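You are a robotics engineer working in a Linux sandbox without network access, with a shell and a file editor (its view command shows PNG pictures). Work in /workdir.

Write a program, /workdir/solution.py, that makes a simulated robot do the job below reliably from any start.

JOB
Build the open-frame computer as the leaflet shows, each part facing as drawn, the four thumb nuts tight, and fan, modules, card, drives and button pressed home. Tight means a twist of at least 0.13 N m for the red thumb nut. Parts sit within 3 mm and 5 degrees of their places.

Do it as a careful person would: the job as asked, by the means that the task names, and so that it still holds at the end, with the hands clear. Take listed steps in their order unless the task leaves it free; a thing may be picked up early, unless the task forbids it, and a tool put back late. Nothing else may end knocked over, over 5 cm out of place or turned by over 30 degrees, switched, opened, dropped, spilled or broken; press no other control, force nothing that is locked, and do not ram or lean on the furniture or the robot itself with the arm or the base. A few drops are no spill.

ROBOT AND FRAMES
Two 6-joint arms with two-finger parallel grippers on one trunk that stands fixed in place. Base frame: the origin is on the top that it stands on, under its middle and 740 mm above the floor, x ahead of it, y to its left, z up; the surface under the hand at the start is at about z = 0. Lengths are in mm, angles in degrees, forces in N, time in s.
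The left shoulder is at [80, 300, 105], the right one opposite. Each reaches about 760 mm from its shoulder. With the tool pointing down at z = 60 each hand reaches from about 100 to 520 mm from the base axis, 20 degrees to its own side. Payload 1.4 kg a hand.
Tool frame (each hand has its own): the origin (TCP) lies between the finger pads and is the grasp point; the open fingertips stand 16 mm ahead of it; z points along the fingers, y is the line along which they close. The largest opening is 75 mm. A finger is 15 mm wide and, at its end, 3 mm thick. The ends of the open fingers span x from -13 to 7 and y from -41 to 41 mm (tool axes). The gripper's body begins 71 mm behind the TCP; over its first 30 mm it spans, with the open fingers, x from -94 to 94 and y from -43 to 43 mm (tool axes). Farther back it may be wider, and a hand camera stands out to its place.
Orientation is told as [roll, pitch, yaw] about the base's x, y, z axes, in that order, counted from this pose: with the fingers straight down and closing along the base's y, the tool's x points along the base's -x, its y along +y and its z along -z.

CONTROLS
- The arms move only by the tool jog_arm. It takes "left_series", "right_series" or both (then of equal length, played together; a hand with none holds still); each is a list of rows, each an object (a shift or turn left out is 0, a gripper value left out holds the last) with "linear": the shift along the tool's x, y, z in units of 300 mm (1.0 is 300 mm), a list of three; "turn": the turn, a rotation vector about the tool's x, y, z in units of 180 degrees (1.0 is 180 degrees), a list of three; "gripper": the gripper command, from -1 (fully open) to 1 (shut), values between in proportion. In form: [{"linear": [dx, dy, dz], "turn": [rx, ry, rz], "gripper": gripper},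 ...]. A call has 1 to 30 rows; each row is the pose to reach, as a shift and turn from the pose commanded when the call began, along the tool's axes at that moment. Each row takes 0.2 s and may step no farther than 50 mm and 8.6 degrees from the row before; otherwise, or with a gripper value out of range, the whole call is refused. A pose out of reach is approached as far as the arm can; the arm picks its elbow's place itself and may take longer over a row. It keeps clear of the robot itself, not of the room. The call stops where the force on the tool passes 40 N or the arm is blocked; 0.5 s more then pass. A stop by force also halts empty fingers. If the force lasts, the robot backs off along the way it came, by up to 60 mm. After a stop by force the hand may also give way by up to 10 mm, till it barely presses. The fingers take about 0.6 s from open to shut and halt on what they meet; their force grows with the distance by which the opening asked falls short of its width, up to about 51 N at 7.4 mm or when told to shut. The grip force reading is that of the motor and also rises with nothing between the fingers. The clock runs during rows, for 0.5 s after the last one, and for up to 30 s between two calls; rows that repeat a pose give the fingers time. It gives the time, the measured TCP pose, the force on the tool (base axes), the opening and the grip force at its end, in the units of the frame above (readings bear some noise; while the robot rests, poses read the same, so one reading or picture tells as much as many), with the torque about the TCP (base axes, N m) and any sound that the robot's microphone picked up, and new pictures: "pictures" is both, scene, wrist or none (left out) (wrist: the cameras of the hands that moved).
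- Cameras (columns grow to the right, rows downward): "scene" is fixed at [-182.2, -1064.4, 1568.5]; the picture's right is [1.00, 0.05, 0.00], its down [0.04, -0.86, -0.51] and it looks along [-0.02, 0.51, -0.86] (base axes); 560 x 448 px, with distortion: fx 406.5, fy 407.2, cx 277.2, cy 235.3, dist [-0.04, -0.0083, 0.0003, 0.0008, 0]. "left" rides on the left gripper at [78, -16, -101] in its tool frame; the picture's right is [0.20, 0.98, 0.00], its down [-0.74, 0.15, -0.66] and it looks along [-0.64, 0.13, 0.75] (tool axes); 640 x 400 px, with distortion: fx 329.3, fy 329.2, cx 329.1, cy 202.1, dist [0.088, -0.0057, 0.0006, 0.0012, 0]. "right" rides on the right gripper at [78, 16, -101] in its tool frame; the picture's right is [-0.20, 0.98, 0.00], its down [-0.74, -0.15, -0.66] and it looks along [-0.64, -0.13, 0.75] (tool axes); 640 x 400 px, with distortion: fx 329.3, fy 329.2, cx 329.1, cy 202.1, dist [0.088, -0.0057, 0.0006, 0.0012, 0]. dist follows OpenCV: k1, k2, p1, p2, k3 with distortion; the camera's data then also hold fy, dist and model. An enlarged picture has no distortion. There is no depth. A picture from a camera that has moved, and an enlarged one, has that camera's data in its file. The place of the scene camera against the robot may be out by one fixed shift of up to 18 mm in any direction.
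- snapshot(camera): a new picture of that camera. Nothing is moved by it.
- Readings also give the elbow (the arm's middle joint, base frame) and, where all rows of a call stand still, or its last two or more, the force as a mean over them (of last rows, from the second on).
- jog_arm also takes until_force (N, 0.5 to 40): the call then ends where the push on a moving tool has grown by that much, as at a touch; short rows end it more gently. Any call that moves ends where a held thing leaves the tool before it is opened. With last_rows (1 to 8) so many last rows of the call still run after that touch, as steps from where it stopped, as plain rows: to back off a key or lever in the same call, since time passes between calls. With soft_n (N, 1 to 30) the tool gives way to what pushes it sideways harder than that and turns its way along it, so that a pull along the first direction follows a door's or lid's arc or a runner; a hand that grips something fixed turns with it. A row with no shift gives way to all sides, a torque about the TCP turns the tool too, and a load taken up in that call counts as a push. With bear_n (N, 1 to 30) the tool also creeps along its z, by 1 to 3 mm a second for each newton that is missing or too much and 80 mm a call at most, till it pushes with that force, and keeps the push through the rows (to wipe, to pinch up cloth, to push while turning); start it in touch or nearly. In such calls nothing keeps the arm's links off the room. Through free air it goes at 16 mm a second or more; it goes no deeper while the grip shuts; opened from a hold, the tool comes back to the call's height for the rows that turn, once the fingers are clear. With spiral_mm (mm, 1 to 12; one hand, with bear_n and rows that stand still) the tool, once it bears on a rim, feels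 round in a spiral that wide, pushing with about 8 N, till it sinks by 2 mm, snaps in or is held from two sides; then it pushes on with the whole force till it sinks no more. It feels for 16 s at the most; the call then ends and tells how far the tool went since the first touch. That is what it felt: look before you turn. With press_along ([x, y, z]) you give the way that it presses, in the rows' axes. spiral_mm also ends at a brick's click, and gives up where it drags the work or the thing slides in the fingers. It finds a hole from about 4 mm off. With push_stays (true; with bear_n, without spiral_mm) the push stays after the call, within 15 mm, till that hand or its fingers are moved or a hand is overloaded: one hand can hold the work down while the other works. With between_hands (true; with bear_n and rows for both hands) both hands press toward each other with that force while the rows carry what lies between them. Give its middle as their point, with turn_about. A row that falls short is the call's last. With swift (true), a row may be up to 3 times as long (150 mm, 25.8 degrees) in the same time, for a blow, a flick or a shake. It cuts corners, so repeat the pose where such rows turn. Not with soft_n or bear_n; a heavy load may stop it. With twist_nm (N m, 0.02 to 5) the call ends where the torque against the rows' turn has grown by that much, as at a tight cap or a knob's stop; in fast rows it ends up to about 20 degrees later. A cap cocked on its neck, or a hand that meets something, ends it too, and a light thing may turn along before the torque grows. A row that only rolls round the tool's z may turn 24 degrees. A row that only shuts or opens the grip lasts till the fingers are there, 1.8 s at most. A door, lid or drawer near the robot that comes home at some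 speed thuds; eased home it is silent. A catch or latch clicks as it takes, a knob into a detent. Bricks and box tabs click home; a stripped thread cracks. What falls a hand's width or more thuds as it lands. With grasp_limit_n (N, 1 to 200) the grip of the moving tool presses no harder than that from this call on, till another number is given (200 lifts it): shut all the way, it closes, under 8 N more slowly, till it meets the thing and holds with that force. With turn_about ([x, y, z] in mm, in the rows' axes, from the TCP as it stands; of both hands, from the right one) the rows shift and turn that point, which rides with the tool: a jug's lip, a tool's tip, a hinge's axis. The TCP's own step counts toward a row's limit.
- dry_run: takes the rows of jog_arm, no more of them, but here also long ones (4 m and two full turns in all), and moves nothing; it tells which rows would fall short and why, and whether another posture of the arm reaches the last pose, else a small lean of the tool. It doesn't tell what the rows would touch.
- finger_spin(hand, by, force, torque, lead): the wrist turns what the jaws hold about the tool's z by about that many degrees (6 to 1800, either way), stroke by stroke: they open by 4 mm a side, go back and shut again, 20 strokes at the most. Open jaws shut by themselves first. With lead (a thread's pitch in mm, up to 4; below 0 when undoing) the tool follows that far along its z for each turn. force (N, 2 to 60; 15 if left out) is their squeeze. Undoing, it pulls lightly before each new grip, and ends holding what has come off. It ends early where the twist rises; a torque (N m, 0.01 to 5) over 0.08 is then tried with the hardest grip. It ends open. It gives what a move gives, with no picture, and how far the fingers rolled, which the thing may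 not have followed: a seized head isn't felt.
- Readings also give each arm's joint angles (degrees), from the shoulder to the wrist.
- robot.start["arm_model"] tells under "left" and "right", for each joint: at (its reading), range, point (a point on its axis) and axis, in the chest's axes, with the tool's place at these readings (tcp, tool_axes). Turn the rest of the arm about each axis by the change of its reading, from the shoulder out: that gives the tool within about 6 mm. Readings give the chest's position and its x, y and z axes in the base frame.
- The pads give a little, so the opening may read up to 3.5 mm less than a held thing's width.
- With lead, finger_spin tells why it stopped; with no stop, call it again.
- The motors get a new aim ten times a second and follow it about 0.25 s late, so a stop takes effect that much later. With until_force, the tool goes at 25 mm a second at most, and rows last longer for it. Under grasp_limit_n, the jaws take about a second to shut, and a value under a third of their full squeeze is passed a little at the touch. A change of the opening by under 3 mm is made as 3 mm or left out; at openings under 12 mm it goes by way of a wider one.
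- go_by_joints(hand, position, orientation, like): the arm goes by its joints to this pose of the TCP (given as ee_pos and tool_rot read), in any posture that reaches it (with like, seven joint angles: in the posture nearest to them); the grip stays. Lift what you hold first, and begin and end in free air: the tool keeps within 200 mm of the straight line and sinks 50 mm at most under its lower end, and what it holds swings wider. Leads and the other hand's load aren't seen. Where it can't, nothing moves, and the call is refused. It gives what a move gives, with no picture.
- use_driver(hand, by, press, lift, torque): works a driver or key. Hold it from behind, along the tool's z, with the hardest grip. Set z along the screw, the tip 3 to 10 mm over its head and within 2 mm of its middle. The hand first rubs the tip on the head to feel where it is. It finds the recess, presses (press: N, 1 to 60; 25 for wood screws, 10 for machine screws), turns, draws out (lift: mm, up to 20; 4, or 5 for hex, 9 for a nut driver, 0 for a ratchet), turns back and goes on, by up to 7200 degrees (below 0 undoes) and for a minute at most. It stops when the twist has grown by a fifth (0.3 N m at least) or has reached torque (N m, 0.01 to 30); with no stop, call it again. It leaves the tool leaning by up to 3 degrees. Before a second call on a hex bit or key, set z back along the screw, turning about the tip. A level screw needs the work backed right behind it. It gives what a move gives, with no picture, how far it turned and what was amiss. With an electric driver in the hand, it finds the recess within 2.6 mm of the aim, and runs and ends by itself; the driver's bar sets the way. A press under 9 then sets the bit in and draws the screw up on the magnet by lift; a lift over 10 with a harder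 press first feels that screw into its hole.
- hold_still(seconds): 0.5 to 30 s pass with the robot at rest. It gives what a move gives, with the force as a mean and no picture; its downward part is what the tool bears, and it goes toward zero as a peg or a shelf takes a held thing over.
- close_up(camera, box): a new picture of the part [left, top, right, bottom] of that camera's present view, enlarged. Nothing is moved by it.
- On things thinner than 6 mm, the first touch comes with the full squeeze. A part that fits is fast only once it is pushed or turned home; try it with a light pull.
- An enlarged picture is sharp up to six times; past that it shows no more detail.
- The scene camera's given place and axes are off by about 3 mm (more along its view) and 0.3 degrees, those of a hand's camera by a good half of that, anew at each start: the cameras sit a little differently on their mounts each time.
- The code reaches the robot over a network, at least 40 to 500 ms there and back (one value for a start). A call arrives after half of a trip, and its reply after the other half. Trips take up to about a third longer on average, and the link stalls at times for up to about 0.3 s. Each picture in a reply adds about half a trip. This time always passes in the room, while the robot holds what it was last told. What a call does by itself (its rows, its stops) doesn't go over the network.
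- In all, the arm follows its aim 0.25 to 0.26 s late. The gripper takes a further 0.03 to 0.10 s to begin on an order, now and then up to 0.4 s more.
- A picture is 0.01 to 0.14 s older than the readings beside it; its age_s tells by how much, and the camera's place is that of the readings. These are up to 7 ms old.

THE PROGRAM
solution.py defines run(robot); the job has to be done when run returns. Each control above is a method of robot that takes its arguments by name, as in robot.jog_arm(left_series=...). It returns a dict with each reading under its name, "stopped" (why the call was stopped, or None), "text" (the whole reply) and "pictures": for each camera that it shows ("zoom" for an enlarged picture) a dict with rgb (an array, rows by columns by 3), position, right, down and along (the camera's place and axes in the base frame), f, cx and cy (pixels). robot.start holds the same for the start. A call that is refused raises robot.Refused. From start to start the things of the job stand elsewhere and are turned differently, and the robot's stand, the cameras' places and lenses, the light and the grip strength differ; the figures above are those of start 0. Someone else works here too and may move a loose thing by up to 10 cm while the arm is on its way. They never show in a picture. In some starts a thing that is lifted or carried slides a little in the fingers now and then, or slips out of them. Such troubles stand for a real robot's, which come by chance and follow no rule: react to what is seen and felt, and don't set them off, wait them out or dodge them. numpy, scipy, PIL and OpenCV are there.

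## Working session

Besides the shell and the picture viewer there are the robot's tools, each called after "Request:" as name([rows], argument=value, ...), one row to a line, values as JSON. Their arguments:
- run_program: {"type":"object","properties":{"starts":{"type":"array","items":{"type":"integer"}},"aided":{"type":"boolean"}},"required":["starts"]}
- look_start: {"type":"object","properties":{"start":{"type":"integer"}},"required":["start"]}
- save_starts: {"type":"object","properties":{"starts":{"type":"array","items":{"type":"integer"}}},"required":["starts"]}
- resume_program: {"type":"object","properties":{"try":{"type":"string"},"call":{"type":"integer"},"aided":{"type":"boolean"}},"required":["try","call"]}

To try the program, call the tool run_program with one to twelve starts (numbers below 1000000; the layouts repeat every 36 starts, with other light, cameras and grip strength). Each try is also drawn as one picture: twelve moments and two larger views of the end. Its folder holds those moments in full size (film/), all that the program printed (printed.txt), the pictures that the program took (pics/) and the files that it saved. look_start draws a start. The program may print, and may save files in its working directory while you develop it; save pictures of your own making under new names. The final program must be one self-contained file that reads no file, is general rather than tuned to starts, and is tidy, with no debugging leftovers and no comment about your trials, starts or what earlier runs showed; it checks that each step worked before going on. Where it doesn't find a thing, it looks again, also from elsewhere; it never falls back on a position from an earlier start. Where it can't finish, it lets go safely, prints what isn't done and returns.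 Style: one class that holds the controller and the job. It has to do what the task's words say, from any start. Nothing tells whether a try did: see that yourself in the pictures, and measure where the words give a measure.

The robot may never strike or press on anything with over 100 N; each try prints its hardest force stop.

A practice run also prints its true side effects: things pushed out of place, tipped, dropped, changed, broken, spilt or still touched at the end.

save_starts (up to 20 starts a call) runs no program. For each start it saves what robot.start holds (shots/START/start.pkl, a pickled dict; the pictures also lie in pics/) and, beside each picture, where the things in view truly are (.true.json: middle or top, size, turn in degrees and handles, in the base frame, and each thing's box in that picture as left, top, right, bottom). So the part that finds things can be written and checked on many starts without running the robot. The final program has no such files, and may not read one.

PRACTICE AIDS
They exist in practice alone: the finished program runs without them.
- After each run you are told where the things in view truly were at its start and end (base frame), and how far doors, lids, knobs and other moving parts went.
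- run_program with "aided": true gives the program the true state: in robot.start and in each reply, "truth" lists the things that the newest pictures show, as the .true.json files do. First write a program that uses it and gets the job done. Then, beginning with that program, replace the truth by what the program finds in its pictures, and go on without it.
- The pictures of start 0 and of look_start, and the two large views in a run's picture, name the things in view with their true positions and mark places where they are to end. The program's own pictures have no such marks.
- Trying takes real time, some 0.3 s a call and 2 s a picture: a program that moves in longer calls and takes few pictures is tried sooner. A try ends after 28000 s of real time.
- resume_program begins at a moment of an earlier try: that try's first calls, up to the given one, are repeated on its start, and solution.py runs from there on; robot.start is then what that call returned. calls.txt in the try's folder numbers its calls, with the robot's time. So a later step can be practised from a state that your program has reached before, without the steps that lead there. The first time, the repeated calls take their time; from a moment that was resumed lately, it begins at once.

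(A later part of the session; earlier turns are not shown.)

```bash
cd /workdir; cat src/a_geom.py src/b_shapes.py
```

```text
"""Builds the open-frame computer.

Every part has a small solid model. The hand cameras fit these models to their pictures, and a Kalman
filter turns the fits into the places of the parts and the errors of the arms' readings. Moves are planned
in joint space against the same models. Lengths are in mm, joint angles in degrees.
"""
import functools
import itertools
from collections import Counter
from types import SimpleNamespace as Record

import cv2
import numpy as np
from scipy.linalg import block_diag
from scipy.ndimage import distance_transform_edt
from scipy.spatial.distance import cdist
from scipy.spatial.transform import Rotation

# ---------------------------------------------------------------- rigid motions

DEG = np.pi / 180
EYE = np.eye(4)


def pose(R=np.eye(3), p=(0, 0, 0)):
    T = np.eye(4)
    T[:3, :3], T[:3, 3] = R, p
    return T


def spin(vector):
    return cv2.Rodrigues(np.array(vector, float))[0]


def at(x=0., y=0., z=0., yaw=0., pitch=0., roll=0.):
    return pose(spin([0, 0, yaw * DEG]) @ spin([0, pitch * DEG, 0]) @ spin([roll * DEG, 0, 0]), (x, y, z))


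def inv(T):
    return np.linalg.inv(T)


def apply(T, points):
    shift = T[..., :3, 3]
    return np.asarray(points, float) @ np.swapaxes(T[..., :3, :3], -1, -2) + (shift if T.ndim == 2 else shift[:, None])


def nudge(T, step):
    """T moved by a shift and a rotation vector along its own axes."""
    return T @ pose(spin(step[3:]), step[:3])


def between(A, B):
    """The step with which nudge takes A to B."""
    D = inv(A) @ B
    return np.r_[D[:3, 3], Rotation.from_matrix(D[:3, :3]).as_rotvec()]


def adjoint(T):
    """Carries a small step given in the frame T over to the frame that T is given in."""
    A = np.kron(np.eye(2), T[:3, :3])
    A[:3, 3:] = np.cross(T[:3, 3], T[:3, :3].T).T
    return A


def spread(shift, turn):
    """A covariance of steps from deviations in mm and degrees."""
    return np.diag(np.r_[np.ones(3) * shift, np.ones(3) * turn * DEG] ** 2)


def level(T):
    """The upright pose on the table under T."""
    return at(T[0, 3], T[1, 3], 0, np.arctan2(T[1, 0], T[0, 0]) / DEG)


def norm(v):
    return np.linalg.norm(v, axis=-1)


# ---------------------------------------------------------------- the arm

DOWN = at(pitch=180)
LINKS = [((0, 0, 0), 2), ((20, 0, 0), 1), ((0, 0, 264), 1), ((245, 0, 60), 1), ((74, 0, 0), 2), ((0, 0, 0), 0)]
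FLANGE = at(166.3, 0, -44, pitch=90)
LOW = np.array([-140, -80, -64, -88, -88, -118.])
HIGH = np.array([140, 118, 85, 88, 88, 118.])
FRICTION = np.array([[-.4, 0, 0, -.55, -.68, -.76], [.4, 0, 0, .55, .68, .76]])
FRICTION_BY_LOAD = np.array([[0, -1.3, -1.25, -2.4, -2, -2], [0, .93, .9, 1.8, 2, 2]])
SCATTER = np.array([.1, .3, .45, .2, .1, .1])
STIFFNESS = np.array([80, 80, 80, 10, 10, 10]) * 1000 * DEG
FINGER = [(-71, -94, 7, 2, 28), (-52, -67.5, 5.1, 3.8, 25.1), (-10.4, -28.5, 5.35, .67, 7.6), (15, -6.3, 5.7, 0, 2.93),
          (16, -3, 4, 0, 2)]
OPEN = 75.


def chain(base, q):
    """The frames of the six links and of the tool, for any number of postures."""
    q = np.asarray(q, float) * DEG
    T, frames = base, []
    for joint, (offset, axis) in enumerate(LINKS):
        link = np.tile(pose(p=offset), q.shape[:-1] + (1, 1))
        a, b = (axis + 1) % 3, (axis + 2) % 3
        link[..., a, a] = link[..., b, b] = np.cos(q[..., joint])
        link[..., b, a] = np.sin(q[..., joint])
        link[..., a, b] = -link[..., b, a]
        T = T @ link
        frames.append(T)
    return np.stack(frames + [T @ FLANGE], -3)


def posture(base, tool):
    """The joint angles for tool poses; NaN where they are too far."""
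    T = inv(base) @ tool @ inv(FLANGE)
    x, y, z = np.moveaxis(T[..., :3, 3], -1, 0)
    swing = np.arctan2(y, x)
    c, s = np.cos(swing)[..., None], np.sin(swing)[..., None]
    out, across = c * T[..., 0, :3] + s * T[..., 1, :3], c * T[..., 1, :3] - s * T[..., 0, :3]
    pitch = np.arctan2(-T[..., 2, 0], out[..., 0])
    pitch = np.where(pitch < -2, pitch + 2 * np.pi, pitch)
    r, h = np.hypot(x, y) - 20 - 74 * np.cos(pitch), z + 74 * np.sin(pitch)
    d, upper, fore = np.hypot(r, h), 264, np.hypot(245, 60)
    with np.errstate(invalid='ignore'):
        shoulder = np.pi / 2 - np.arctan2(h, r) - np.arccos((upper ** 2 + d * d - fore ** 2) / (2 * upper * d))
        elbow = np.pi / 2 + np.arctan2(60, 245) - np.arccos((upper ** 2 + fore ** 2 - d * d) / (2 * upper * fore))
    return np.stack([swing, shoulder, elbow, pitch - shoulder - elbow, np.arcsin(np.clip(across[..., 0], -1, 1)),
                     np.arctan2(-across[..., 2], across[..., 1])], -1) / DEG


def jacobian(frames, T):
    """The step of the frame T, riding on the tool, for a degree of each joint."""
    axes = np.array([frames[j][:3, axis] for j, (_, axis) in enumerate(LINKS)]) * DEG
    return np.c_[np.cross(axes, T[:3, 3] - frames[:6, :3, 3]) @ T[:3, :3], axes @ T[:3, :3]].T


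def hand_balls(width, side):
    """Balls (x, y, z, radius) that fill the fingers, the gripper and its camera."""
    balls = []
    for z in (14.5, 10, 4, -3, -11, -21, -34, -49, -64):
        back, front, thick = (np.interp(z, [f[0] for f in FINGER], [f[k] for f in FINGER]) for k in (1, 2, 4))
        r = thick / 2
        for x in np.linspace(back + r, front - r, 4):
            balls += [(x, sign * (width / 2 + r), z, r * (1 if z > -15 else 1.15)) for sign in (-1, 1)]
    balls += [(x, y, -88, 23) for x in (-74, -44, -14) for y in (-36, 0, 36)]
    balls += [(-44, 0, -120, 40), (-44, 0, -160, 42), (30, -8 * side, -118, 14), (78, -16 * side, -103, 25)]
    return np.array(balls)


ARM_BALLS = ([(1, (0, 0, z), 46) for z in (0, 70, 135, 200, 264)] + [(2, (x, 0, 60), 42) for x in (60, 120, 180, 245)]
             + [(3, (37, 0, 0), 40), (3, (74, 0, 55), 42)])

# ---------------------------------------------------------------- solid models

COLOURS = dict(wood=(165, 115, 65), pcb=(32, 105, 56), black=(42, 42, 42), hole=(14, 14, 14), blue=(40, 85, 155),
               cream=(215, 205, 180), yellow=(225, 185, 50), plate=(172, 172, 170), white=(215, 212, 200),
               red=(165, 25, 15), purple=(95, 50, 140), orange=(215, 115, 45), green=(65, 160, 70),
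               grey=(108, 108, 108), steel=(150, 150, 150), teal=(22, 48, 54))
INK = .03


def prism(outline, z0, z1, colour, weight=1., T=EYE, top=None, circle=None):
    """A convex solid. Its weight tells how much its edges count in a fit."""
    outline = np.array(outline, float)
    return Record(foot=outline, top=outline if top is None else np.array(top, float), z=(z0, z1), colour=colour,
                  weight=weight, T=T, circle=circle, bevel=0.)


def oblong(x0, x1, y0, y1):
    return [(x0, y0), (x1, y0), (x1, y1), (x0, y1)]


def box(x, y, length, width, *rest):
    return prism(oblong(x - length / 2, x + length / 2, y - width / 2, y + width / 2), *rest)


def rounded(bevel, solid):
    """The box with its edges taken off."""
    solid.bevel = bevel
    return solid


def disc(x, y, r, *rest):
    a = np.arange(16) * np.pi / 8
    return prism(np.c_[x + 1.01 * r * np.cos(a), y + 1.01 * r * np.sin(a)], *rest, circle=(x, y, r))


def ticks(length, step):
    n = max(int(length / step + .4), 1)
    return (np.arange(n)[:, None] + .5) / n


def solid_edges(s, step):
    """For each edge, rows of point, tangent and radius; a radius marks the outline of a cylinder."""
    (z0, z1), runs = s.z, []
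    if s.bevel:
        low, high = np.r_[s.foot[0], z0], np.r_[s.foot[2], z1]
        cores = [(low + cut, high - cut) for cut in s.bevel * (1 - np.eye(3))]
        return [run for a, b in cores for run in solid_edges(prism(oblong(a[0], b[0], a[1], b[1]), a[2], b[2], ''), step)]
    levels = [(s.top, z1)] if z1 - z0 < .3 else [(s.foot, z0), (s.top, z1)]

    def line(a, b, radius=0.):
        u = ticks(norm(b - a), step)
        runs.append(np.c_[a + u * (b - a), 0 * u + (b - a) / norm(b - a), 0 * u + radius])

    if s.circle:
        x, y, r = s.circle
        a = ticks(max(6.3 * r, 16 * step), step) * 2 * np.pi
        runs += [np.c_[x + r * np.cos(a), y + r * np.sin(a), z + 0 * a, -np.sin(a), np.cos(a), 0 * a, 0 * a]
                 for _, z in levels]
        for sign in (-1, 1)[:2 * len(levels) - 2]:
            line(np.r_[x, y, z0], np.r_[x, y, z1], sign * r)
    else:
        for i in range(len(s.foot)):
            for ring, z in levels:
                line(np.r_[ring[i - 1], z], np.r_[ring[i], z])
            if len(levels) > 1:
                line(np.r_[s.foot[i], z0], np.r_[s.top[i], z1])
    return [np.c_[apply(s.T, rows[:, :3]), rows[:, 3:6] @ s.T[:3, :3].T, rows[:, 6]] for rows in runs]


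def shape(solids, step=.8):
    """Prepares solids for ray casting (planes), for fitting (edge points) and for planning (boxes)."""
    planes, edges, corners, boxes = [], [np.zeros((0, 10))], [], []
    for k, s in enumerate(solids):
        foot, top = np.insert(s.foot, 2, s.z[0], 1), np.insert(s.top, 2, s.z[1], 1)
        n = np.cross(np.roll(foot, -1, 0) - foot, top - foot)
        n = np.r_[n / norm(n)[:, None], [[0, 0, 1], [0, 0, -1]]]
        d = (n * np.r_[foot, top[:1], foot[:1]]).sum(1)
        if s.bevel:
            a, b = np.nonzero(np.triu(np.abs(n @ n.T) < .5))
            n, d = np.r_[n, (n[a] + n[b]) / 2 ** .5], np.r_[d, (d[a] + d[b] - s.bevel) / 2 ** .5]
        n = n @ s.T[:3, :3].T
        planes.append(np.c_[n, d + n @ s.T[:3, 3], np.full(len(n), k)])
        own = np.r_[foot, top]
        corners.append(apply(s.T, own))
        if s.z[1] - s.z[0] > .3:
            boxes.append((s.T @ pose(p=(own.min(0) + own.max(0)) / 2), np.ptp(own, axis=0) / 2))
        for rows in solid_edges(s, step) if s.weight else ():
            edges.append(np.c_[rows, np.tile([k, s.weight, len(edges)], (len(rows), 1))])
    planes, corners = np.concatenate(planes).astype(np.float32), np.concatenate(corners)
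    owner = planes[:, 4].astype(int)
    hull = np.concatenate([apply(T, list(itertools.product(*(np.linspace(-h, h, int(h / 9) + 2) for h in half))))
                           for T, half in sorted(boxes, key=lambda b: -np.sort(b[1])[1:].prod())[:3]])
    return Record(normals=planes[:, :3], offsets=planes[:, 3], owner=owner,
                  first=np.searchsorted(owner, np.arange(len(solids))), edges=np.concatenate(edges), hull=hull,
                  names=np.array([s.colour for s in solids]), colours=np.array([COLOURS[s.colour] for s in solids], float),
                  sharp=np.array([not s.bevel for s in solids]), middle=(corners.min(0) + corners.max(0)) / 2,
                  radius=norm(np.ptp(corners, axis=0)) / 2,
                  box_poses=np.array([b[0] for b in boxes]), box_halves=np.array([b[1] for b in boxes]))


def gripper_shape(width, weight=0.):
    solids = [box(-42, 0, 104, 110, -110, -68, 'black', 0)]
    for sign in (-1, 1):
        rings = [oblong(back, front, *sorted(sign * (width / 2 + np.array([gap, thick]))))
                 for _, back, front, gap, thick in FINGER]
        solids += [prism(rings[k], FINGER[k][0], FINGER[k + 1][0], 'black', weight * (k > 0), top=rings[k + 1])
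                   for k in range(4)]
    return shape(solids)


CORNERS = [(-1, -1), (1, 1), (-1, 1), (1, -1)]
HOLES = [(94.3 * a, 77.3 * b) for a, b in CORNERS]
POSTS = [(-33, 8.1), (77.2, 8.1)]
SOCKET = (22.1, 8.1)
SLOTS = [(16, -42), (16, -62)]
CARD_SLOT = (-69.1, 14.1)
BOARD_X = -52
BAYS = [(133.7, 40.3), (93.6, 40.3)]
RING = (113.7, -55)
PLATE_Z = 16.
STUD = 30.


def frame_solids():
    solids = [box(0, 0, 336, 195.4, -5.4, 0, 'plate'), disc(*RING, 19, 0, 16.2, 'black'),
              disc(*RING, 10.6, 16.2, 16.2 + INK, 'hole', .5)]
    for (x, y), top in zip(HOLES, (STUD, STUD, STUD - 4, STUD - 4)):
        solids += [disc(BOARD_X + x, y, 2, 0, top - 2, 'steel'), disc(BOARD_X + x, y, .8, top - 2, top, 'steel', 0)]
    for x, y in BAYS:
        solids += [box(x, y, 15.6, 78.6, 0, 24.1, 'black'), box(x, y, 10.5, 73.8, 24.1, 24.1 + INK, 'hole', .5)]
    return solids


def board_solids():
    sx, sy = SOCKET
    solids = [box(0, 0, 203, 170, -1.6, 0, 'pcb'), box(sx, sy, 45, 45, 0, 2.9, 'cream'),
              prism([(-9.1, -23), (1.3, -23), (-9.1, -12.6)], 0, INK, 'yellow'),
              box(22.1, 49.9, 64.2, 15.2, 0, 19.8, 'black', .3), box(*CARD_SLOT, 9.1, 91.6, 0, 10, 'blue')]
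    for x, y in HOLES:
        solids += [disc(x, y, 5.1, 0, INK, 'white', 2), disc(x, y, 2.65, 0, 2 * INK, 'steel')]
    for x, y in SLOTS:
        solids += [box(x, y, 140.6, 8.5, 0, 7.15, 'black'), box(x, y, 136.1, 4, 7.15, 7.15 + INK, 'hole', .3)]
    for a, b in CORNERS:
        solids += [box(sx + 21 * a, sy + 15.25 * b, 3.2, 7.1, 2.9, 5.5, 'cream', .5),
                   box(sx + 15.25 * a, sy + 21 * b, 7.1, 3.2, 2.9, 5.5, 'cream', .5)]
    for x, y in POSTS:
        solids += [disc(x, y, 4, 0, 11.6, 'steel', 0), disc(x, y, 2, 11.6, 24.5, 'steel', .5),
                   disc(x, y, .8, 24.5, 26.5, 'steel', 0)]
    for k in range(4):
        solids += [disc(-22.1 - 8 * k, 48.2, 3, 0, 7.5, 'steel', 0), disc(-22.1 - 8 * k, 48.2, 2.8, 7.5, 7.5 + INK, 'white', .5)]
    return solids + [box(x, 74.3, length, 22, 0, height, 'steel', .5)
                     for x, length, height in ((-36.1, 18, 23.7), (-12, 20, 29.7), (14, 20, 29.7), (40.1, 18, 17.7))]


def cut_square(half, cut):
    return [(cut - half, -half), (half, -half), (half, half), (-half, half), (-half, cut - half)]


def sink_solids():
    solids = [box(0, 0, 55.3, 56.1, 4.2, 29.6, 'steel'), box(0, 0, 127.9, 15.9, 3.8, 6.3, 'black', 1.5),
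              box(0, 0, 30, 30, 0, 4.2, 'steel', 0)]
    for a in (-1, 1):
        solids += [disc(55 * a, 0, 3, 6.3, 6.3 + INK, 'steel', 2), disc(23.5 * a, 23.5 * a, 2, 29.6, 35, 'steel', .5)]
    return solids


def card_solids():
    solids = [rounded(1.4, box(0, -3.75, 17.8, 142.5, 11.4, 70.5, 'black')), box(0, .5, 1.6, 85, 0, 11.4, 'yellow', 0),
              box(0, -44.2, 12.3, 48.3, 70.5, 70.5 + INK, 'green', 2), box(0, 68.1, 17.8, 1.3, 11.6, 76, 'steel', .5)]
    face = at(8.9, yaw=90, roll=90)
    for y in (-40, 22.5):
        solids += [disc(y, 39.4, 25.25, 0, INK, 'green', 1, face), disc(y, 39.4, 22.6, 0, 2 * INK, 'black', 1, face)]
    return solids


SHAPES = dict(
    frame=shape(frame_solids(), 1.5),
    board=shape(board_solids(), 1.5),
    spacer=shape([disc(0, 0, 6.5, 0, 16, 'white'), disc(0, 0, 2.5, 16, 16 + INK, 'grey')]),
    nut=shape([disc(0, 0, 8.8, 6.1, 20, 'red'), disc(0, 0, 6.1, 0, 6.1, 'red'), disc(0, 0, 2.3, 20, 20 + INK, 'hole')]),
    button=shape([disc(0, 0, 10.05, 0, 13.1, 'black'), disc(0, 0, 13.5, 13.1, 21.2, 'steel'),
                  disc(0, 0, 9.5, 21.2, 23.2, 'green')]),
    chip=shape([prism(cut_square(18.85, 5.05), 0, 1.5, 'pcb'), prism(cut_square(15.95, 7.9), 1.5, 4.3, 'steel'),
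                prism([(-11.05, -11.05), (-.7, -11.05), (-11.05, -.7)], 4.3, 4.3 + INK, 'yellow')]),
    sink=shape(sink_solids()),
    fan=shape([box(0, 0, 56, 56, 0, 15, 'black'), disc(0, 0, 26.3, 15, 15 + INK, 'teal', .5),
               disc(0, 0, 7.5, 15, 15 + 2 * INK, 'white', 0)]
              + [disc(23.6 * a, 23.6 * b, 2.2, 15, 15 + INK, 'hole', 2) for a, b in CORNERS]),
    module=shape([rounded(.45, box(0, 0, 130.3, 6.56, 8.4, 34, 'white')), box(45.2, 0, 29.8, 7.08, 26.2, 34.1, 'purple', 2),
                  box(0, 0, 133, 1.2, 5, 8.4, 'pcb', 0), box(0, 0, 133, 1.3, .3, 5, 'yellow', .3)]),
    card=shape(card_solids()),
    drive=shape([box(0, 0, 6.75, 70, 6, 100, 'blue'), box(0, 27.6, 7.4, 15.4, 94.5, 100.3, 'orange', 2),
                 box(0, -6, 6.75, 58, 0, 6, 'black', .5), box(0, 61.7, 56.4, 61, 0, INK, 'white', 1, at(3.38, yaw=90, roll=90))]),
    chip_stand=shape([box(0, 0, 48, 48, 0, 3, 'black'), box(0, 0, 26, 26, 3, 14, 'black', 0)]),
    module_stand=shape([box(0, 0, 152, 70, 0, 10.5, 'grey')]),
    card_stand=shape([box(0, 0, 60, 120, 0, 15, 'grey')]),
    drive_stand=shape([box(0, 0, 80, 90, 0, 22, 'grey')]),
    board_stand=shape([box(0, 0, 136, 140, 0, 20, 'grey', 0)]),
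    leaflet=shape([box(0, -3, 420, 6, 0, 297, 'white', 1, at(0, -96, 0, roll=-27))], 3),
)
```

```bash
cd /workdir; cat src/c_vision.py src/c_wspot.py src/d_parts.py
```

```text
# ---------------------------------------------------------------- fitting models to pictures

MODEL_ERROR = .2
OPPONENT = np.array([[1 / 3, 1 / 3, 1 / 3], [1.1, -1.1, 0], [.55, .55, -1.1]])


def camera_pose(picture):
    u, _, v = np.linalg.svd(np.array([picture['right'], picture['down'], picture['along']]).T)
    return pose(u @ v, picture['position'])


def make_view(picture):
    """The picture without lens distortion."""
    rgb, f, centre = picture['rgb'], picture['f'], np.array([picture['cx'], picture['cy']])
    valid = np.ones(rgb.shape[:2], bool)
    if 'dist' in picture:
        height, width = valid.shape
        old = np.array([[f, 0, centre[0]], [0, picture['fy'], centre[1]], [0, 0, 1]])
        f, centre = f * 1.125, centre * 1.125 - [20, 6]
        new = np.array([[f, 0, centre[0]], [0, f, centre[1]], [0, 0, 1]])
        x, y = cv2.initUndistortRectifyMap(old, np.array(picture['dist']), None, new, (width + 40, height + 38), cv2.CV_32FC1)
        valid = (x > 0) & (y > 0) & (x < width - 1) & (y < height - 1)
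        rgb = cv2.remap(rgb, x, y, cv2.INTER_CUBIC, borderMode=cv2.BORDER_REPLICATE)
    valid[:3] = valid[-3:] = valid[:, :3] = valid[:, -3:] = False
    return Record(rgb=rgb, f=f, centre=centre, valid=valid, blurred={})


def project(view, X):
    return view.f * X[..., :2] / np.maximum(X[..., 2:], 1) + view.centre


def rays(view, pixels):
    d = np.c_[(pixels - view.centre) / view.f, np.ones(len(pixels))]
    return d / norm(d)[:, None]


def lookup(image, pixels):
    """The image at these pixels, its border standing for all that lies beyond."""
    index = np.clip(np.rint(pixels), 0, [image.shape[1] - 1, image.shape[0] - 1]).astype(int)
    return image[index[..., 1], index[..., 0]]


def cast(scene, directions, up):
    """Sends rays from the origin into a list of (shape, pose): range, what is hit, its shade and whether that is unsure."""
    n = len(directions)
    ranges, hit, shiny = np.full(n, 1e5), np.full(n, -1), directions @ up > -.25
    shade = np.tile(np.array(COLOURS['wood'], float), (n, 1))
    for number, (model, T) in enumerate(scene):
        middle = apply(T, model.middle)
        along = directions @ middle
        k = np.flatnonzero((middle @ middle - along ** 2 < model.radius ** 2) & (along > -model.radius))
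        if not len(k):
            continue
        slope = (directions[k] @ T[:3, :3]).astype(np.float32) @ model.normals.T
        slope[slope == 0] = 1e-9
        t = (model.offsets + model.normals @ (T[:3, 3] @ T[:3, :3]).astype(np.float32)) / slope
        entering = np.where(slope < 0, t, -1e6)
        near = np.maximum.reduceat(entering, model.first, 1)
        near[(near > np.minimum.reduceat(np.where(slope > 0, t, 1e6), model.first, 1)) | (near < 0)] = 1e6
        closer = near.min(1) < ranges[k]
        k, near = k[closer], near[closer]
        solid = near.argmin(1)
        face = np.where(model.owner == solid[:, None], entering[closer], -1e7).argmax(1)
        light = .6 + .4 * np.clip(model.normals[face] @ (up @ T[:3, :3]), -.5, 1)
        ranges[k], hit[k] = near.min(1), number * 1000 + solid
        shiny[k] = (model.names[solid] == 'steel') | (slope[closer][np.arange(len(k)), face] > -.2)
        shade[k] = model.colours[solid] * light[:, None]
    return ranges, hit, shade, shiny


def visible_edges(view, model, M, others, most):
    """The edge points of the model at M (camera frame) that show, with the step in colour expected across each."""
    E = model.edges
    X, t = apply(M, E[:, :3]), E[:, 3:6] @ M[:3, :3].T
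    k = E[:, 6] != 0
    v = X[k] - t[k] * (X[k] * t[k]).sum(1)[:, None]
    d = norm(v)[:, None] + 1e-6
    sine = np.clip(E[k, 6:7] / d, -.9, .9)
    X[k] += E[k, 6:7] * (np.cross(t[k], v) * np.sqrt(1 - sine ** 2) - sine * v) / d
    u, tangent = project(view, X), t[:, :2] - X[:, :2] * t[:, 2:] / np.maximum(X[:, 2:], 1)
    k = np.flatnonzero((X[:, 2] > 15) & lookup(view.valid, u) & (norm(tangent) > .15))
    k = k[np.linspace(0, len(k) - 1, min(len(k), 3 * most)).astype(int)]
    u, X, n = u[k], X[k], np.c_[-tangent[k, 1], tangent[k, 0]] / norm(tangent[k])[:, None]
    side = n * max(1., view.f / 600)
    ranges, hit, shade, shiny = (a.reshape((3, len(k)) + a.shape[1:])
                                 for a in cast([(model, M)] + others, rays(view, np.r_[u - side, u + side, u]), view.up))
    change = (np.log(shade[1] + 10) - np.log(shade[0] + 10)) @ OPPONENT.T
    g = np.flatnonzero((ranges[2] > norm(X) - .8) & (hit[:2] == E[k, 7]).any(0) & (norm(change) > .12)
                       & ((hit[0] != hit[1]) | model.sharp[E[k, 7].astype(int)]))
    cell = np.floor(u[g] / 3.5) @ [3, 3000] + np.rint(np.abs(n[g, 0]) * 2)
    g = g[np.sort(np.unique(cell, return_index=True)[1])]
    g = g[np.linspace(0, len(g) - 1, min(len(g), most)).astype(int)]
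    X, n = X[g], n[g]
    slope = view.f / X[:, 2:] * np.c_[n, -(n * X[:, :2]).sum(1) / X[:, 2]] @ M[:3, :3]
    return Record(u=u[g], n=n, change=change[g], shiny=shiny[:2].any(0)[g], crease=(hit[0] == hit[1])[g],
                  weight=E[k[g], 8], run=E[k[g], 9], depth=X[:, 2], J=np.c_[slope, np.cross(apply(inv(M), X), slope)])


def edge_candidates(view, e, reach, blur, count):
    """For each edge point, where picture edges cross its normal and how well each looks like the one expected."""
    if blur not in view.blurred:
        view.blurred[blur] = cv2.GaussianBlur(view.rgb.astype(np.float32), (0, 0), blur)
    step = max(.5, .6 * blur)
    offsets = np.arange(-np.ceil(reach / step) - 2, np.ceil(reach / step) + 3) * step
    P = e.u[:, None] + offsets[:, None] * e.n[:, None]
    along = np.c_[-e.n[:, 1], e.n[:, 0]][:, None] * max(1.5, 1.5 * blur)
    profile = sum(cv2.remap(view.blurred[blur], (P + a * along).astype(np.float32), None, cv2.INTER_LINEAR,
                            borderMode=cv2.BORDER_REPLICATE) for a in (-1, 0, 1)) / 3
    slope, offsets = norm(profile[:, 2:] - profile[:, :-2]), offsets[1:-1]
    h = int(np.ceil(1.6 * max(blur, .9) / step))
    logs = np.log(np.pad(profile, ((0, 0), (h, h), (0, 0)), 'edge') + 10) @ OPPONENT.T.astype(np.float32)
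    change = (logs[:, 2 * h:] - logs[:, :-2 * h])[:, 1:-1]
    size, expected, tint = norm(change) + 1e-6, norm(e.change)[:, None], norm(e.change[:, 1:])[:, None] + 1e-6
    cosine = np.einsum('nki,ni->nk', change, e.change) / size / expected
    tinted = np.einsum('nki,ni->nk', change[..., 1:], e.change[:, 1:]) / tint ** 2
    like = np.clip((cosine - .1) / .7, 0, 1)
    like = np.where(tint > .3, np.maximum(like * np.clip(.3 + 4 * tinted, .15, 1), np.clip(tinted / .45, 0, .9)), like)
    unsure = (e.shiny | e.crease)[:, None] | (expected < .45)
    like = np.maximum(like, .6 * unsure)
    faint = np.where(unsure, .08, np.clip(.25 * expected, .1, .3))
    peak = np.zeros(slope.shape, bool)
    peak[:, 1:-1] = (slope[:, 1:-1] > np.maximum(slope[:, :-2], 1.5 * step)) & (slope[:, 1:-1] >= slope[:, 2:])
    quality = like * size ** 2 / (size ** 2 + faint ** 2) * peak * lookup(view.valid, P[:, 1:-1])
    j = np.argsort(-quality * (1 - .3 * np.abs(offsets) / reach), 1)[:, :count]
    i, inner = np.arange(len(j))[:, None], np.clip(j, 1, len(offsets) - 2)
    a, b, c = slope[i, inner - 1], slope[i, inner], slope[i, inner + 1]
    return offsets[j] + step * np.clip(.5 * (a - c) / np.minimum(a - 2 * b + c, -1e-6), -.5, .5), quality[i, j]


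def weighted_slopes(view, e, trust):
    """Turns the edge points' offsets into information about the pose, given that each edge of the model is a little off."""
    runs = e.run == np.unique(e.run)[:, None]
    flaws = runs @ ((MODEL_ERROR * view.f / e.depth) ** 2 + .05) / runs.sum(1)
    shared = runs * trust
    return e.J.T * trust - (shared @ e.J).T / (shared.sum(1) + 1 / flaws) @ shared


def fit(view, model, prior, cov, others, rng):
    """The likeliest pose of the model in the camera frame, the share of its edges found, and the information matrix
    and vector that the view gives about a step from that pose."""
    M, stiffness, fine = prior, inv(cov), float(np.clip(view.f / 900, .7, 1.5))
    for attempt in range(6):
        e = visible_edges(view, model, M, others, 250 if attempt < 1 else 400)
        if len(e.u) < 8:
            return None
        J, away, weight = e.J, between(prior, M), e.weight * min(1., 120 / e.weight.sum())
        doubt = np.sqrt(np.percentile(((J @ cov) * J).sum(1), 85))
        reach = np.clip(2.8 * doubt, 4 * fine, 60 * fine)
        offsets, quality = edge_candidates(view, e, reach, fine if reach < 14 * fine else 2 * fine, 4 if reach < 15 else 7)
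        steps, scales = np.zeros((1, 6)), np.geomspace(1.8 * fine, .7 * fine, 6)
        if doubt > 1.2 * fine:
            scale = max(doubt / 5, 1.2 * fine)
            steps = np.r_[steps, 1.2 * rng.standard_normal((int(min(150 * doubt, 2500)), 6)) @ np.linalg.cholesky(cov).T]
            grid = np.linspace(-reach, reach, 61)[:, None]
            table = (quality[:, None] * np.exp(-.5 * ((grid - offsets[:, None]) / scale) ** 2)).max(2) * weight[:, None]
            table[:, [0, -1]] = 0
            cells = np.clip(np.rint((steps @ J.T + reach) * 30 / reach), 0, 60).astype(int)
            merit = table[np.arange(len(J)), cells].sum(1) - .25 * ((steps + away) @ stiffness * (steps + away)).sum(1)
            steps, scales = steps[np.argsort(-merit)[:10]], np.geomspace(1.3 * scale, max(fine, scale / 3), 8)
        slop = .7 * MODEL_ERROR * view.f / e.depth
        for scale in scales:
            errors, variance = offsets - (steps @ J.T)[..., None], scale ** 2 + slop ** 2
            belief = quality * np.exp(-.5 * errors ** 2 / variance[:, None])
            total = belief.sum(2)
            trust = weight * total / (total + .15) / variance
            info = (J.T * trust[:, None]) @ J
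            pull = (trust * (belief * errors).sum(2) / (total + 1e-9)) @ J - (steps + away) @ stiffness
            steps = steps + np.linalg.solve(info + stiffness, pull[..., None])[..., 0]
        best = (belief.max(2) @ weight - .25 * ((steps + away) @ stiffness * (steps + away)).sum(1)).argmax()
        M, moved = nudge(M, steps[best]), J @ steps[best]
        if len(steps) == 1 and np.abs(moved).max() < 1.5 * fine:
            break
        cov = inv(stiffness + info[best] / (30 if len(steps) > 1 else 5))
    found = (quality * np.exp(-.5 * ((offsets - moved[:, None]) / np.hypot(1.1 * fine, slop)[:, None]) ** 2)).max(1)
    seen = (belief * offsets).sum(2)[best] / (total[best] + 1e-9) - moved
    weighted = weighted_slopes(view, e, trust[best])
    step, score, count = between(prior, M), found @ weight / weight.sum(), e.weight.sum()
    return Record(M=M, step=step, info=weighted @ J, pull=weighted @ seen, score=score, count=count,
                  good=score > .33 + 2 / count and step @ stiffness @ step < 60)


# ---------------------------------------------------------------- spotting parts by their colours

TONES = dict(wood=(-.1, 0, 0, .3, .06, .11), black=(-1.15, -.23, -.46, .33, .09, .13), hole=(-1.3, -.24, -.48, .4, .09, .13),
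             grey=(-.35, -.25, -.48, .33, .05, .08), steel=(-.1, -.23, -.44, .42, .08, .11),
             plate=(.25, -.26, -.5, .3, .05, .07), white=(.3, -.23, -.44, .33, .05, .09), cream=(.4, -.22, -.36, .25, .05, .08),
             pcb=(-.47, -.85, -.46, .33, .22, .1), green=(-.22, -.97, -.24, .25, .2, .09), blue=(-.8, -.78, -1.28, .45, .24, .27),
             purple=(-.2, .1, -.97, .33, .11, .16), red=(-.96, 1.25, .55, .42, .33, .3), orange=(-.09, .37, .66, .33, .11, .25),
             yellow=(.2, -.12, .6, .25, .08, .2), teal=(-.9, -.38, -.58, .36, .18, .15))
OUTLOOKS = np.array([(np.sqrt(1 - z * z) * np.cos(2.4 * k), np.sqrt(1 - z * z) * np.sin(2.4 * k), z)
                     for k, z in enumerate(np.linspace(.2, .995, 48))])
SAMPLES = 120
CHART = np.stack(np.meshgrid(np.arange(0, 900, 5), np.arange(-900, 900, 5), 0), -1)[:, :, 0]
CONVINCING = .27


def pattern(kind, key, places=(EYE,), stand=None, load=()):
    """How parts of a kind may rest: the colour that marks them, their poses over a point of the table, their stand,
    and the shapes and poses of what lies on them."""
    members = [(SHAPES[kind], place) for place in places] + ([(SHAPES[stand], EYE)] if stand else []) + list(load)
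    corners = np.concatenate([apply(place, model.hull) for model, place in members])
    return Record(kind=kind, key=list(TONES).index(key), places=places, stand=stand, members=members, portraits=None,
                  middle=(corners.min(0) + corners.max(0)) / 2, radius=norm(np.ptp(corners, axis=0)) / 2)


DELIVERED = [pattern('frame', 'black', [at(z=PLATE_Z)]), pattern('board', 'pcb', [at(z=21.6)], 'board_stand'),
             pattern('card', 'green', [at(-1.2, 0, 4)], 'card_stand'),
             pattern('drive', 'blue', [at(20, 0, 4), at(-20, 0, 4)], 'drive_stand'),
             pattern('module', 'purple', [at(0, 18.9, 4), at(0, -18.9, 4)], 'module_stand'),
             pattern('sink', 'black'), pattern('fan', 'white'), pattern('chip', 'yellow', [at(z=14)], 'chip_stand'),
             pattern('button', 'green'), pattern('nut', 'red'), pattern('spacer', 'white')]
LEFT_OVER = ([pattern('drive', 'blue', [at(x, 0, 4)], 'drive_stand') for x in (20, -20)]
             + [pattern('module', 'purple', [at(0, y, 4)], 'module_stand') for y in (18.9, -18.9)])


def portraits(sought):
    """For each outlook on a pattern: points on and round it, and the colours that show there."""
    if sought.portraits is None:
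        rng, grid, distance = np.random.default_rng(0), np.linspace(-1.15, 1.15, 64) * sought.radius, 250 + sought.radius
        aims = np.array([(x, y, distance) for y in grid for x in grid])
        aims, rows = aims / norm(aims)[:, None], []
        for outlook in OUTLOOKS:
            camera = pose(Rotation.align_vectors([-outlook], [[0, 0, 1]])[0].as_matrix(), sought.middle + distance * outlook)
            ranges, hit, _, _ = cast([(model, inv(camera) @ place) for model, place in sought.members], aims, camera[2, :3])
            colours = np.array([0 if h < 0 else list(TONES).index(sought.members[h // 1000][0].names[h % 1000]) for h in hit])
            away, nearest = distance_transform_edt(hit.reshape(64, 64) < 0, return_indices=True)
            points = apply(camera, aims * ranges.reshape(64, 64)[tuple(nearest)].reshape(-1, 1))
            useful = ((away == 0) | (away > 1.5) & (away < 6)).ravel()
            chance = useful * np.maximum(np.bincount(colours[useful])[colours], 20) ** -.6
            rows.append(np.c_[points, colours][rng.choice(len(aims), SAMPLES, p=chance / chance.sum())])
        sought.portraits = np.array(rows, np.float32)
    return sought.portraits


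def colour_maps(tones):
    """For each colour and pixel, how well the two agree, from 0 to 1."""
    table = np.array(list(TONES.values()), np.float32)
    return np.array([1 / (1 + (((tones - row[:3]) ** 2 @ row[3:] ** -2) / 6) ** 2) for row in table])


def likeness(view, sought, M):
    """For poses of a pattern in the camera frame: the share of it that lies in view, and how well its colours agree there."""
    eyes = -np.einsum('nij,ni->nj', M[:, :3, :3], M[:, :3, 3]) - sought.middle
    rows, M = portraits(sought)[(eyes @ OUTLOOKS.T).argmax(1)], M.astype(np.float32)
    X, colours = rows[..., :3] @ M[:, :3, :3].transpose(0, 2, 1) + M[:, None, :3, 3], rows[..., 3].astype(int)
    u, v = (np.clip(X[..., axis] * (float(view.f) / np.maximum(X[..., 2], 1)) + float(view.centre[axis] + .5), 0,
                    view.open.shape[1 - axis] - 1).astype(int) for axis in (0, 1))
    shown, cells = view.open[v, u], colours + len(TONES) * np.arange(len(M))[:, None]
    whole, seen, agreed = (np.bincount(cells.ravel(), np.ravel(weights), len(M) * len(TONES)).reshape(len(M), -1)
                           for weights in (np.ones(cells.shape), shown, shown * view.maps[colours, v, u]))
    weights, key = seen + 25 * (np.arange(len(TONES)) == sought.key), sought.key
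    share = np.minimum(seen[:, 1:].sum(1) / whole[:, 1:].sum(1).clip(1), 1.3 * seen[:, key] / whole[:, key].clip(1))
    return share, np.exp((weights * np.log((agreed + .1) / (seen + 1) + .03)).sum(1) / weights.sum(1))


def on_table(points):
    return (points[..., 0] > -20) & (points[..., 0] < 700) & (np.abs(points[..., 1]) < 860)


def spot(view, camera, sought, rng):
    """Poses on the table, best first, at which a pattern would give the colours of the view, with their merits."""
    radius, back, marks = sought.radius, inv(camera), portraits(sought).reshape(-1, 4)
    marks = marks[marks[:, 3] == sought.key, :3]
    _, blobs, stats, _ = cv2.connectedComponentsWithStats((view.unexplained & (view.maps[sought.key] > .5)).astype(np.uint8))
    v, u = np.nonzero((blobs > 0) & (stats[blobs, 4] > 5))
    if not len(u):
        return []
    chance = stats[blobs[v, u], 4] ** (-.3 if radius > 100 else -.7)
    k = rng.choice(len(u), min(4000 if radius > 25 else 1200, 400 + 4 * len(u)), p=chance / chance.sum())
    sight, marks = rays(view, np.c_[u[k], v[k]]) @ camera[:3, :3].T, marks[rng.integers(len(marks), size=len(k))]
    yaws, hits = rng.uniform(0, 2 * np.pi, len(k)), camera[:3, 3] + sight * (marks[:, 2:] - camera[2, 3]) / sight[:, 2:]
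    centres = hits[:, :2] @ [1, 1j] - marks[:, :2] @ [1, 1j] * np.exp(1j * yaws)

    def poses(guesses):
        T = np.tile(EYE, (len(guesses), 1, 1))
        T[:, :3, :3], T[:, :2, 3] = Rotation.from_rotvec(guesses[:, 2:] * [0, 0, 1]).as_matrix(), guesses[:, :2]
        return T

    def merit(guesses):
        share, agreement = likeness(view, sought, back @ poses(guesses))
        return agreement * np.minimum(share / (.45 if radius > 100 else .7), 1) * on_table(guesses[:, :2])

    guesses, best = np.c_[centres.real, centres.imag, yaws], []
    merits = merit(guesses)
    while len(best) < 12 and merits.max() > .2:
        best.append(guesses[merits.argmax()])
        alike = (radius < 25) | (np.cos(guesses[:, 2] - best[-1][2]) > .8)
        merits[alike & (norm(guesses[:, :2] - best[-1][:2]) < .4 * radius + 4)] = 0
    if not best:
        return []
    best = np.array(best)
    for scale in np.geomspace(.14, .012, 9):
        trials = best[:, None] + rng.normal(0, scale, (len(best), 30, 3)) * (np.arange(30) > 0)[:, None] * [radius, radius, 1.3]
        merits = merit(trials.reshape(-1, 3)).reshape(-1, 30)
        best = trials[np.arange(len(best)), merits.argmax(1)]
    return sorted(zip(merits.max(1), poses(best)), key=lambda entry: -entry[0])


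# ---------------------------------------------------------------- how each part is handled

PAD = 9.
BACK = 40.
NUT_OPENING = 29.
LONGEST_STROKE = 204
PITCH = .7
TIGHT = .28
ANY_YAW = range(0, 360, 15)
SQUARE = range(0, 360, 90)
LEANS = range(-60, 61, 10)


def grips(width, yaws, spots, leans, cost=0.):
    """Tool poses in a part's frame that put the pads on these spots and close across the part's y turned by each yaw."""
    return [(at(x, y, z + 4 * np.sin(lean * DEG) ** 2, yaw, lean) @ DOWN @ at(z=-PAD), width, cost + np.hypot(x, y) / 20)
            for yaw in yaws for x, y, z in spots for lean in leans]


def slab_grips(width, yaw, along, heights):
    """Grips on the faces of an upright slab, from above, from its ends and from below."""
    spots = [(u, heights[-1], range(-70, 71, 10)) for u in along] + [(u, heights[0], range(140, 221, 20)) for u in along[::2]]
    spots += [(u, z, np.sign(u) * np.arange(30, 131, 20)) for u in (along[0], along[-1]) for z in heights[1:-1]]
    return [(at(yaw=yaw) @ at(u, 0, z, 0, lean) @ at(yaw=flip) @ DOWN @ at(z=-PAD), width, abs(u) / 20)
            for u, z, leans in spots for lean in leans for flip in (0, 180)]


def part(all_grips, turns, play, rise, mouth, rest=0., push=4., weight=0., stands=True):
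    """turns: the yaws that look alike; play: room beside each finger; rise: the lift that frees it; mouth and rest: its
    height over its seat when it starts to go in and when it lies there loose; push: the force that seats it;
    stands: whether it can be put down on the table."""
    tools, widths, costs = map(np.array, zip(*all_grips))
    return Record(grips=tools, widths=widths, costs=costs, aside=(norm((tools @ at(z=PAD))[:, :2, 3]) > 13) & (push > 20),
                  turns=np.array([at(yaw=yaw) for yaw in turns]),
                  round=len(turns) > 4, play=play, rise=rise, mouth=mouth, rest=rest, push=push, snaps=push > 20,
                  weight=weight, stands=stands)


PARTS = dict(
    spacer=part(grips(13, ANY_YAW, [(0, 0, 11)], LEANS), ANY_YAW, 8, STUD, STUD),
    board=part(grips(43, (0, 180), [(2, 63.8, 12)], range(-30, 31, 10), -3), [0], 6, 20, STUD - 16, weight=3, stands=False),
    nut=part(grips(18, ANY_YAW, [(0, 0, 14.5)], LEANS), ANY_YAW, 8, 13, 12.4, 5),
    chip=part(grips(32, SQUARE, [(0, 0, 8.5)], range(-25, 26, 5)), [0], 8, 10, 2.7, push=2, stands=False),
    sink=part(grips(56, (0, 180), [(0, 0, 22)], LEANS) + grips(55, (90, 270), [(0, 0, 23)], LEANS, .5), (0, 180), 8, 15, 15,
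              weight=1.5),
    fan=part(grips(56, SQUARE, [(0, 0, 10)], LEANS), SQUARE, 8, 12, 5.4, 1.5, 26, .4),
    module=part(slab_grips(6.6, 0, range(-54, 55, 18), (17, 22, 26)), [0], 7, 14, 7.2, 5.5, 30, .3, False),
    card=part(slab_grips(18, 90, range(-54, 55, 18), (26, 42, 58)), [0], 9, 18, 10, 5.4, 30, 2.2, False),
    button=part(grips(27, ANY_YAW, [(0, 0, 21.5)], LEANS), ANY_YAW, 8, 14, 13.2, 1.2, 28),
    drive=part(slab_grips(6.8, 90, range(-24, 25, 12), (18, 40, 64, 88)), [0], 7, 26, 24, 5, 30, .7, False),
)

STEPS = ([('spacer', 'frame', at(BOARD_X + x, y)) for x, y in HOLES] + [('board', 'frame', at(BOARD_X, 0, 17.6))]
         + [('nut', 'board', at(*hole)) for hole in HOLES[:2]]
         + [('chip', 'board', at(*SOCKET, 3)), ('sink', 'board', at(*SOCKET, 7.7))]
         + [('nut', 'board', at(*post, 13.7)) for post in POSTS] + [('fan', 'sink', at(z=29.6))]
         + [('module', 'board', at(*slot)) for slot in SLOTS] + [('card', 'board', at(*CARD_SLOT))]
         + [('button', 'frame', at(*RING, 3))] + [('drive', 'frame', at(*bay)) for bay in BAYS[::-1]])
KIT = Counter(['frame'] + [kind for kind, _, _ in STEPS])


def mouth_height(kind, seat):
    """How high over its seat a part starts to go in; two of the studs are short."""
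    return PARTS[kind].mouth - 4 * (kind == 'spacer' and (seat[0, 3] - BOARD_X) * seat[1, 3] < 0)


def need(condition, trouble):
    if not condition:
        raise RuntimeError(trouble)


def cheapest(costs, extra, patience=400):
    """The index and the whole cost of the best entry, working out the dear extra cost only where it matters."""
    best = np.unravel_index(0, costs.shape), np.inf
    for flat in np.argsort(costs, None)[:patience]:
        k = np.unravel_index(flat, costs.shape)
        if costs[k] + .3 >= best[1]:
            break
        best = min(best, (k, costs[k] + extra(*k)), key=lambda entry: entry[1])
    return best


def gap(room, centres, radii):
    """The narrowest gap between balls and the boxes and balls of a room, up to 30 mm."""
    least, middle = min(30, (cdist(centres, room.centres) - radii[:, None] - room.radii).min()), centres.mean(0)
    near = (norm(np.maximum(np.abs(middle @ room.turns + room.shifts) - room.halves, 0))
            < (norm(centres - middle) + radii).max() + least)
    outside = np.abs(centres @ room.turns[near] + room.shifts[near, None]) - room.halves[near, None]
    return (norm(np.maximum(outside, 0)) + np.minimum(outside.max(-1), 0) - radii).min(initial=least)


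@functools.cache
def hand_gaps(kind):
    """The gap between the hands when the left holds a part with one grip (rows) and the right with another."""
    part, hands = PARTS[kind], []
    for side in (1, -1):
        balls = hand_balls(part.widths[0], side)
        balls = balls[(balls[:, 3] > 13) | ((balls[:, 1] > 0) & np.isin(balls[:, 2], (14.5, -3, -21, -49)))]
        hands.append(apply(part.grips, balls[:, :3]))
    radii, (left, right) = balls[:, 3] + np.clip(-balls[:, 2] / 8, 0, 12), hands
    return np.array([(cdist(right.reshape(-1, 3), hand).reshape(len(right), len(radii), -1) - radii - radii[:, None]).min((1, 2))
                     for hand in left])
```

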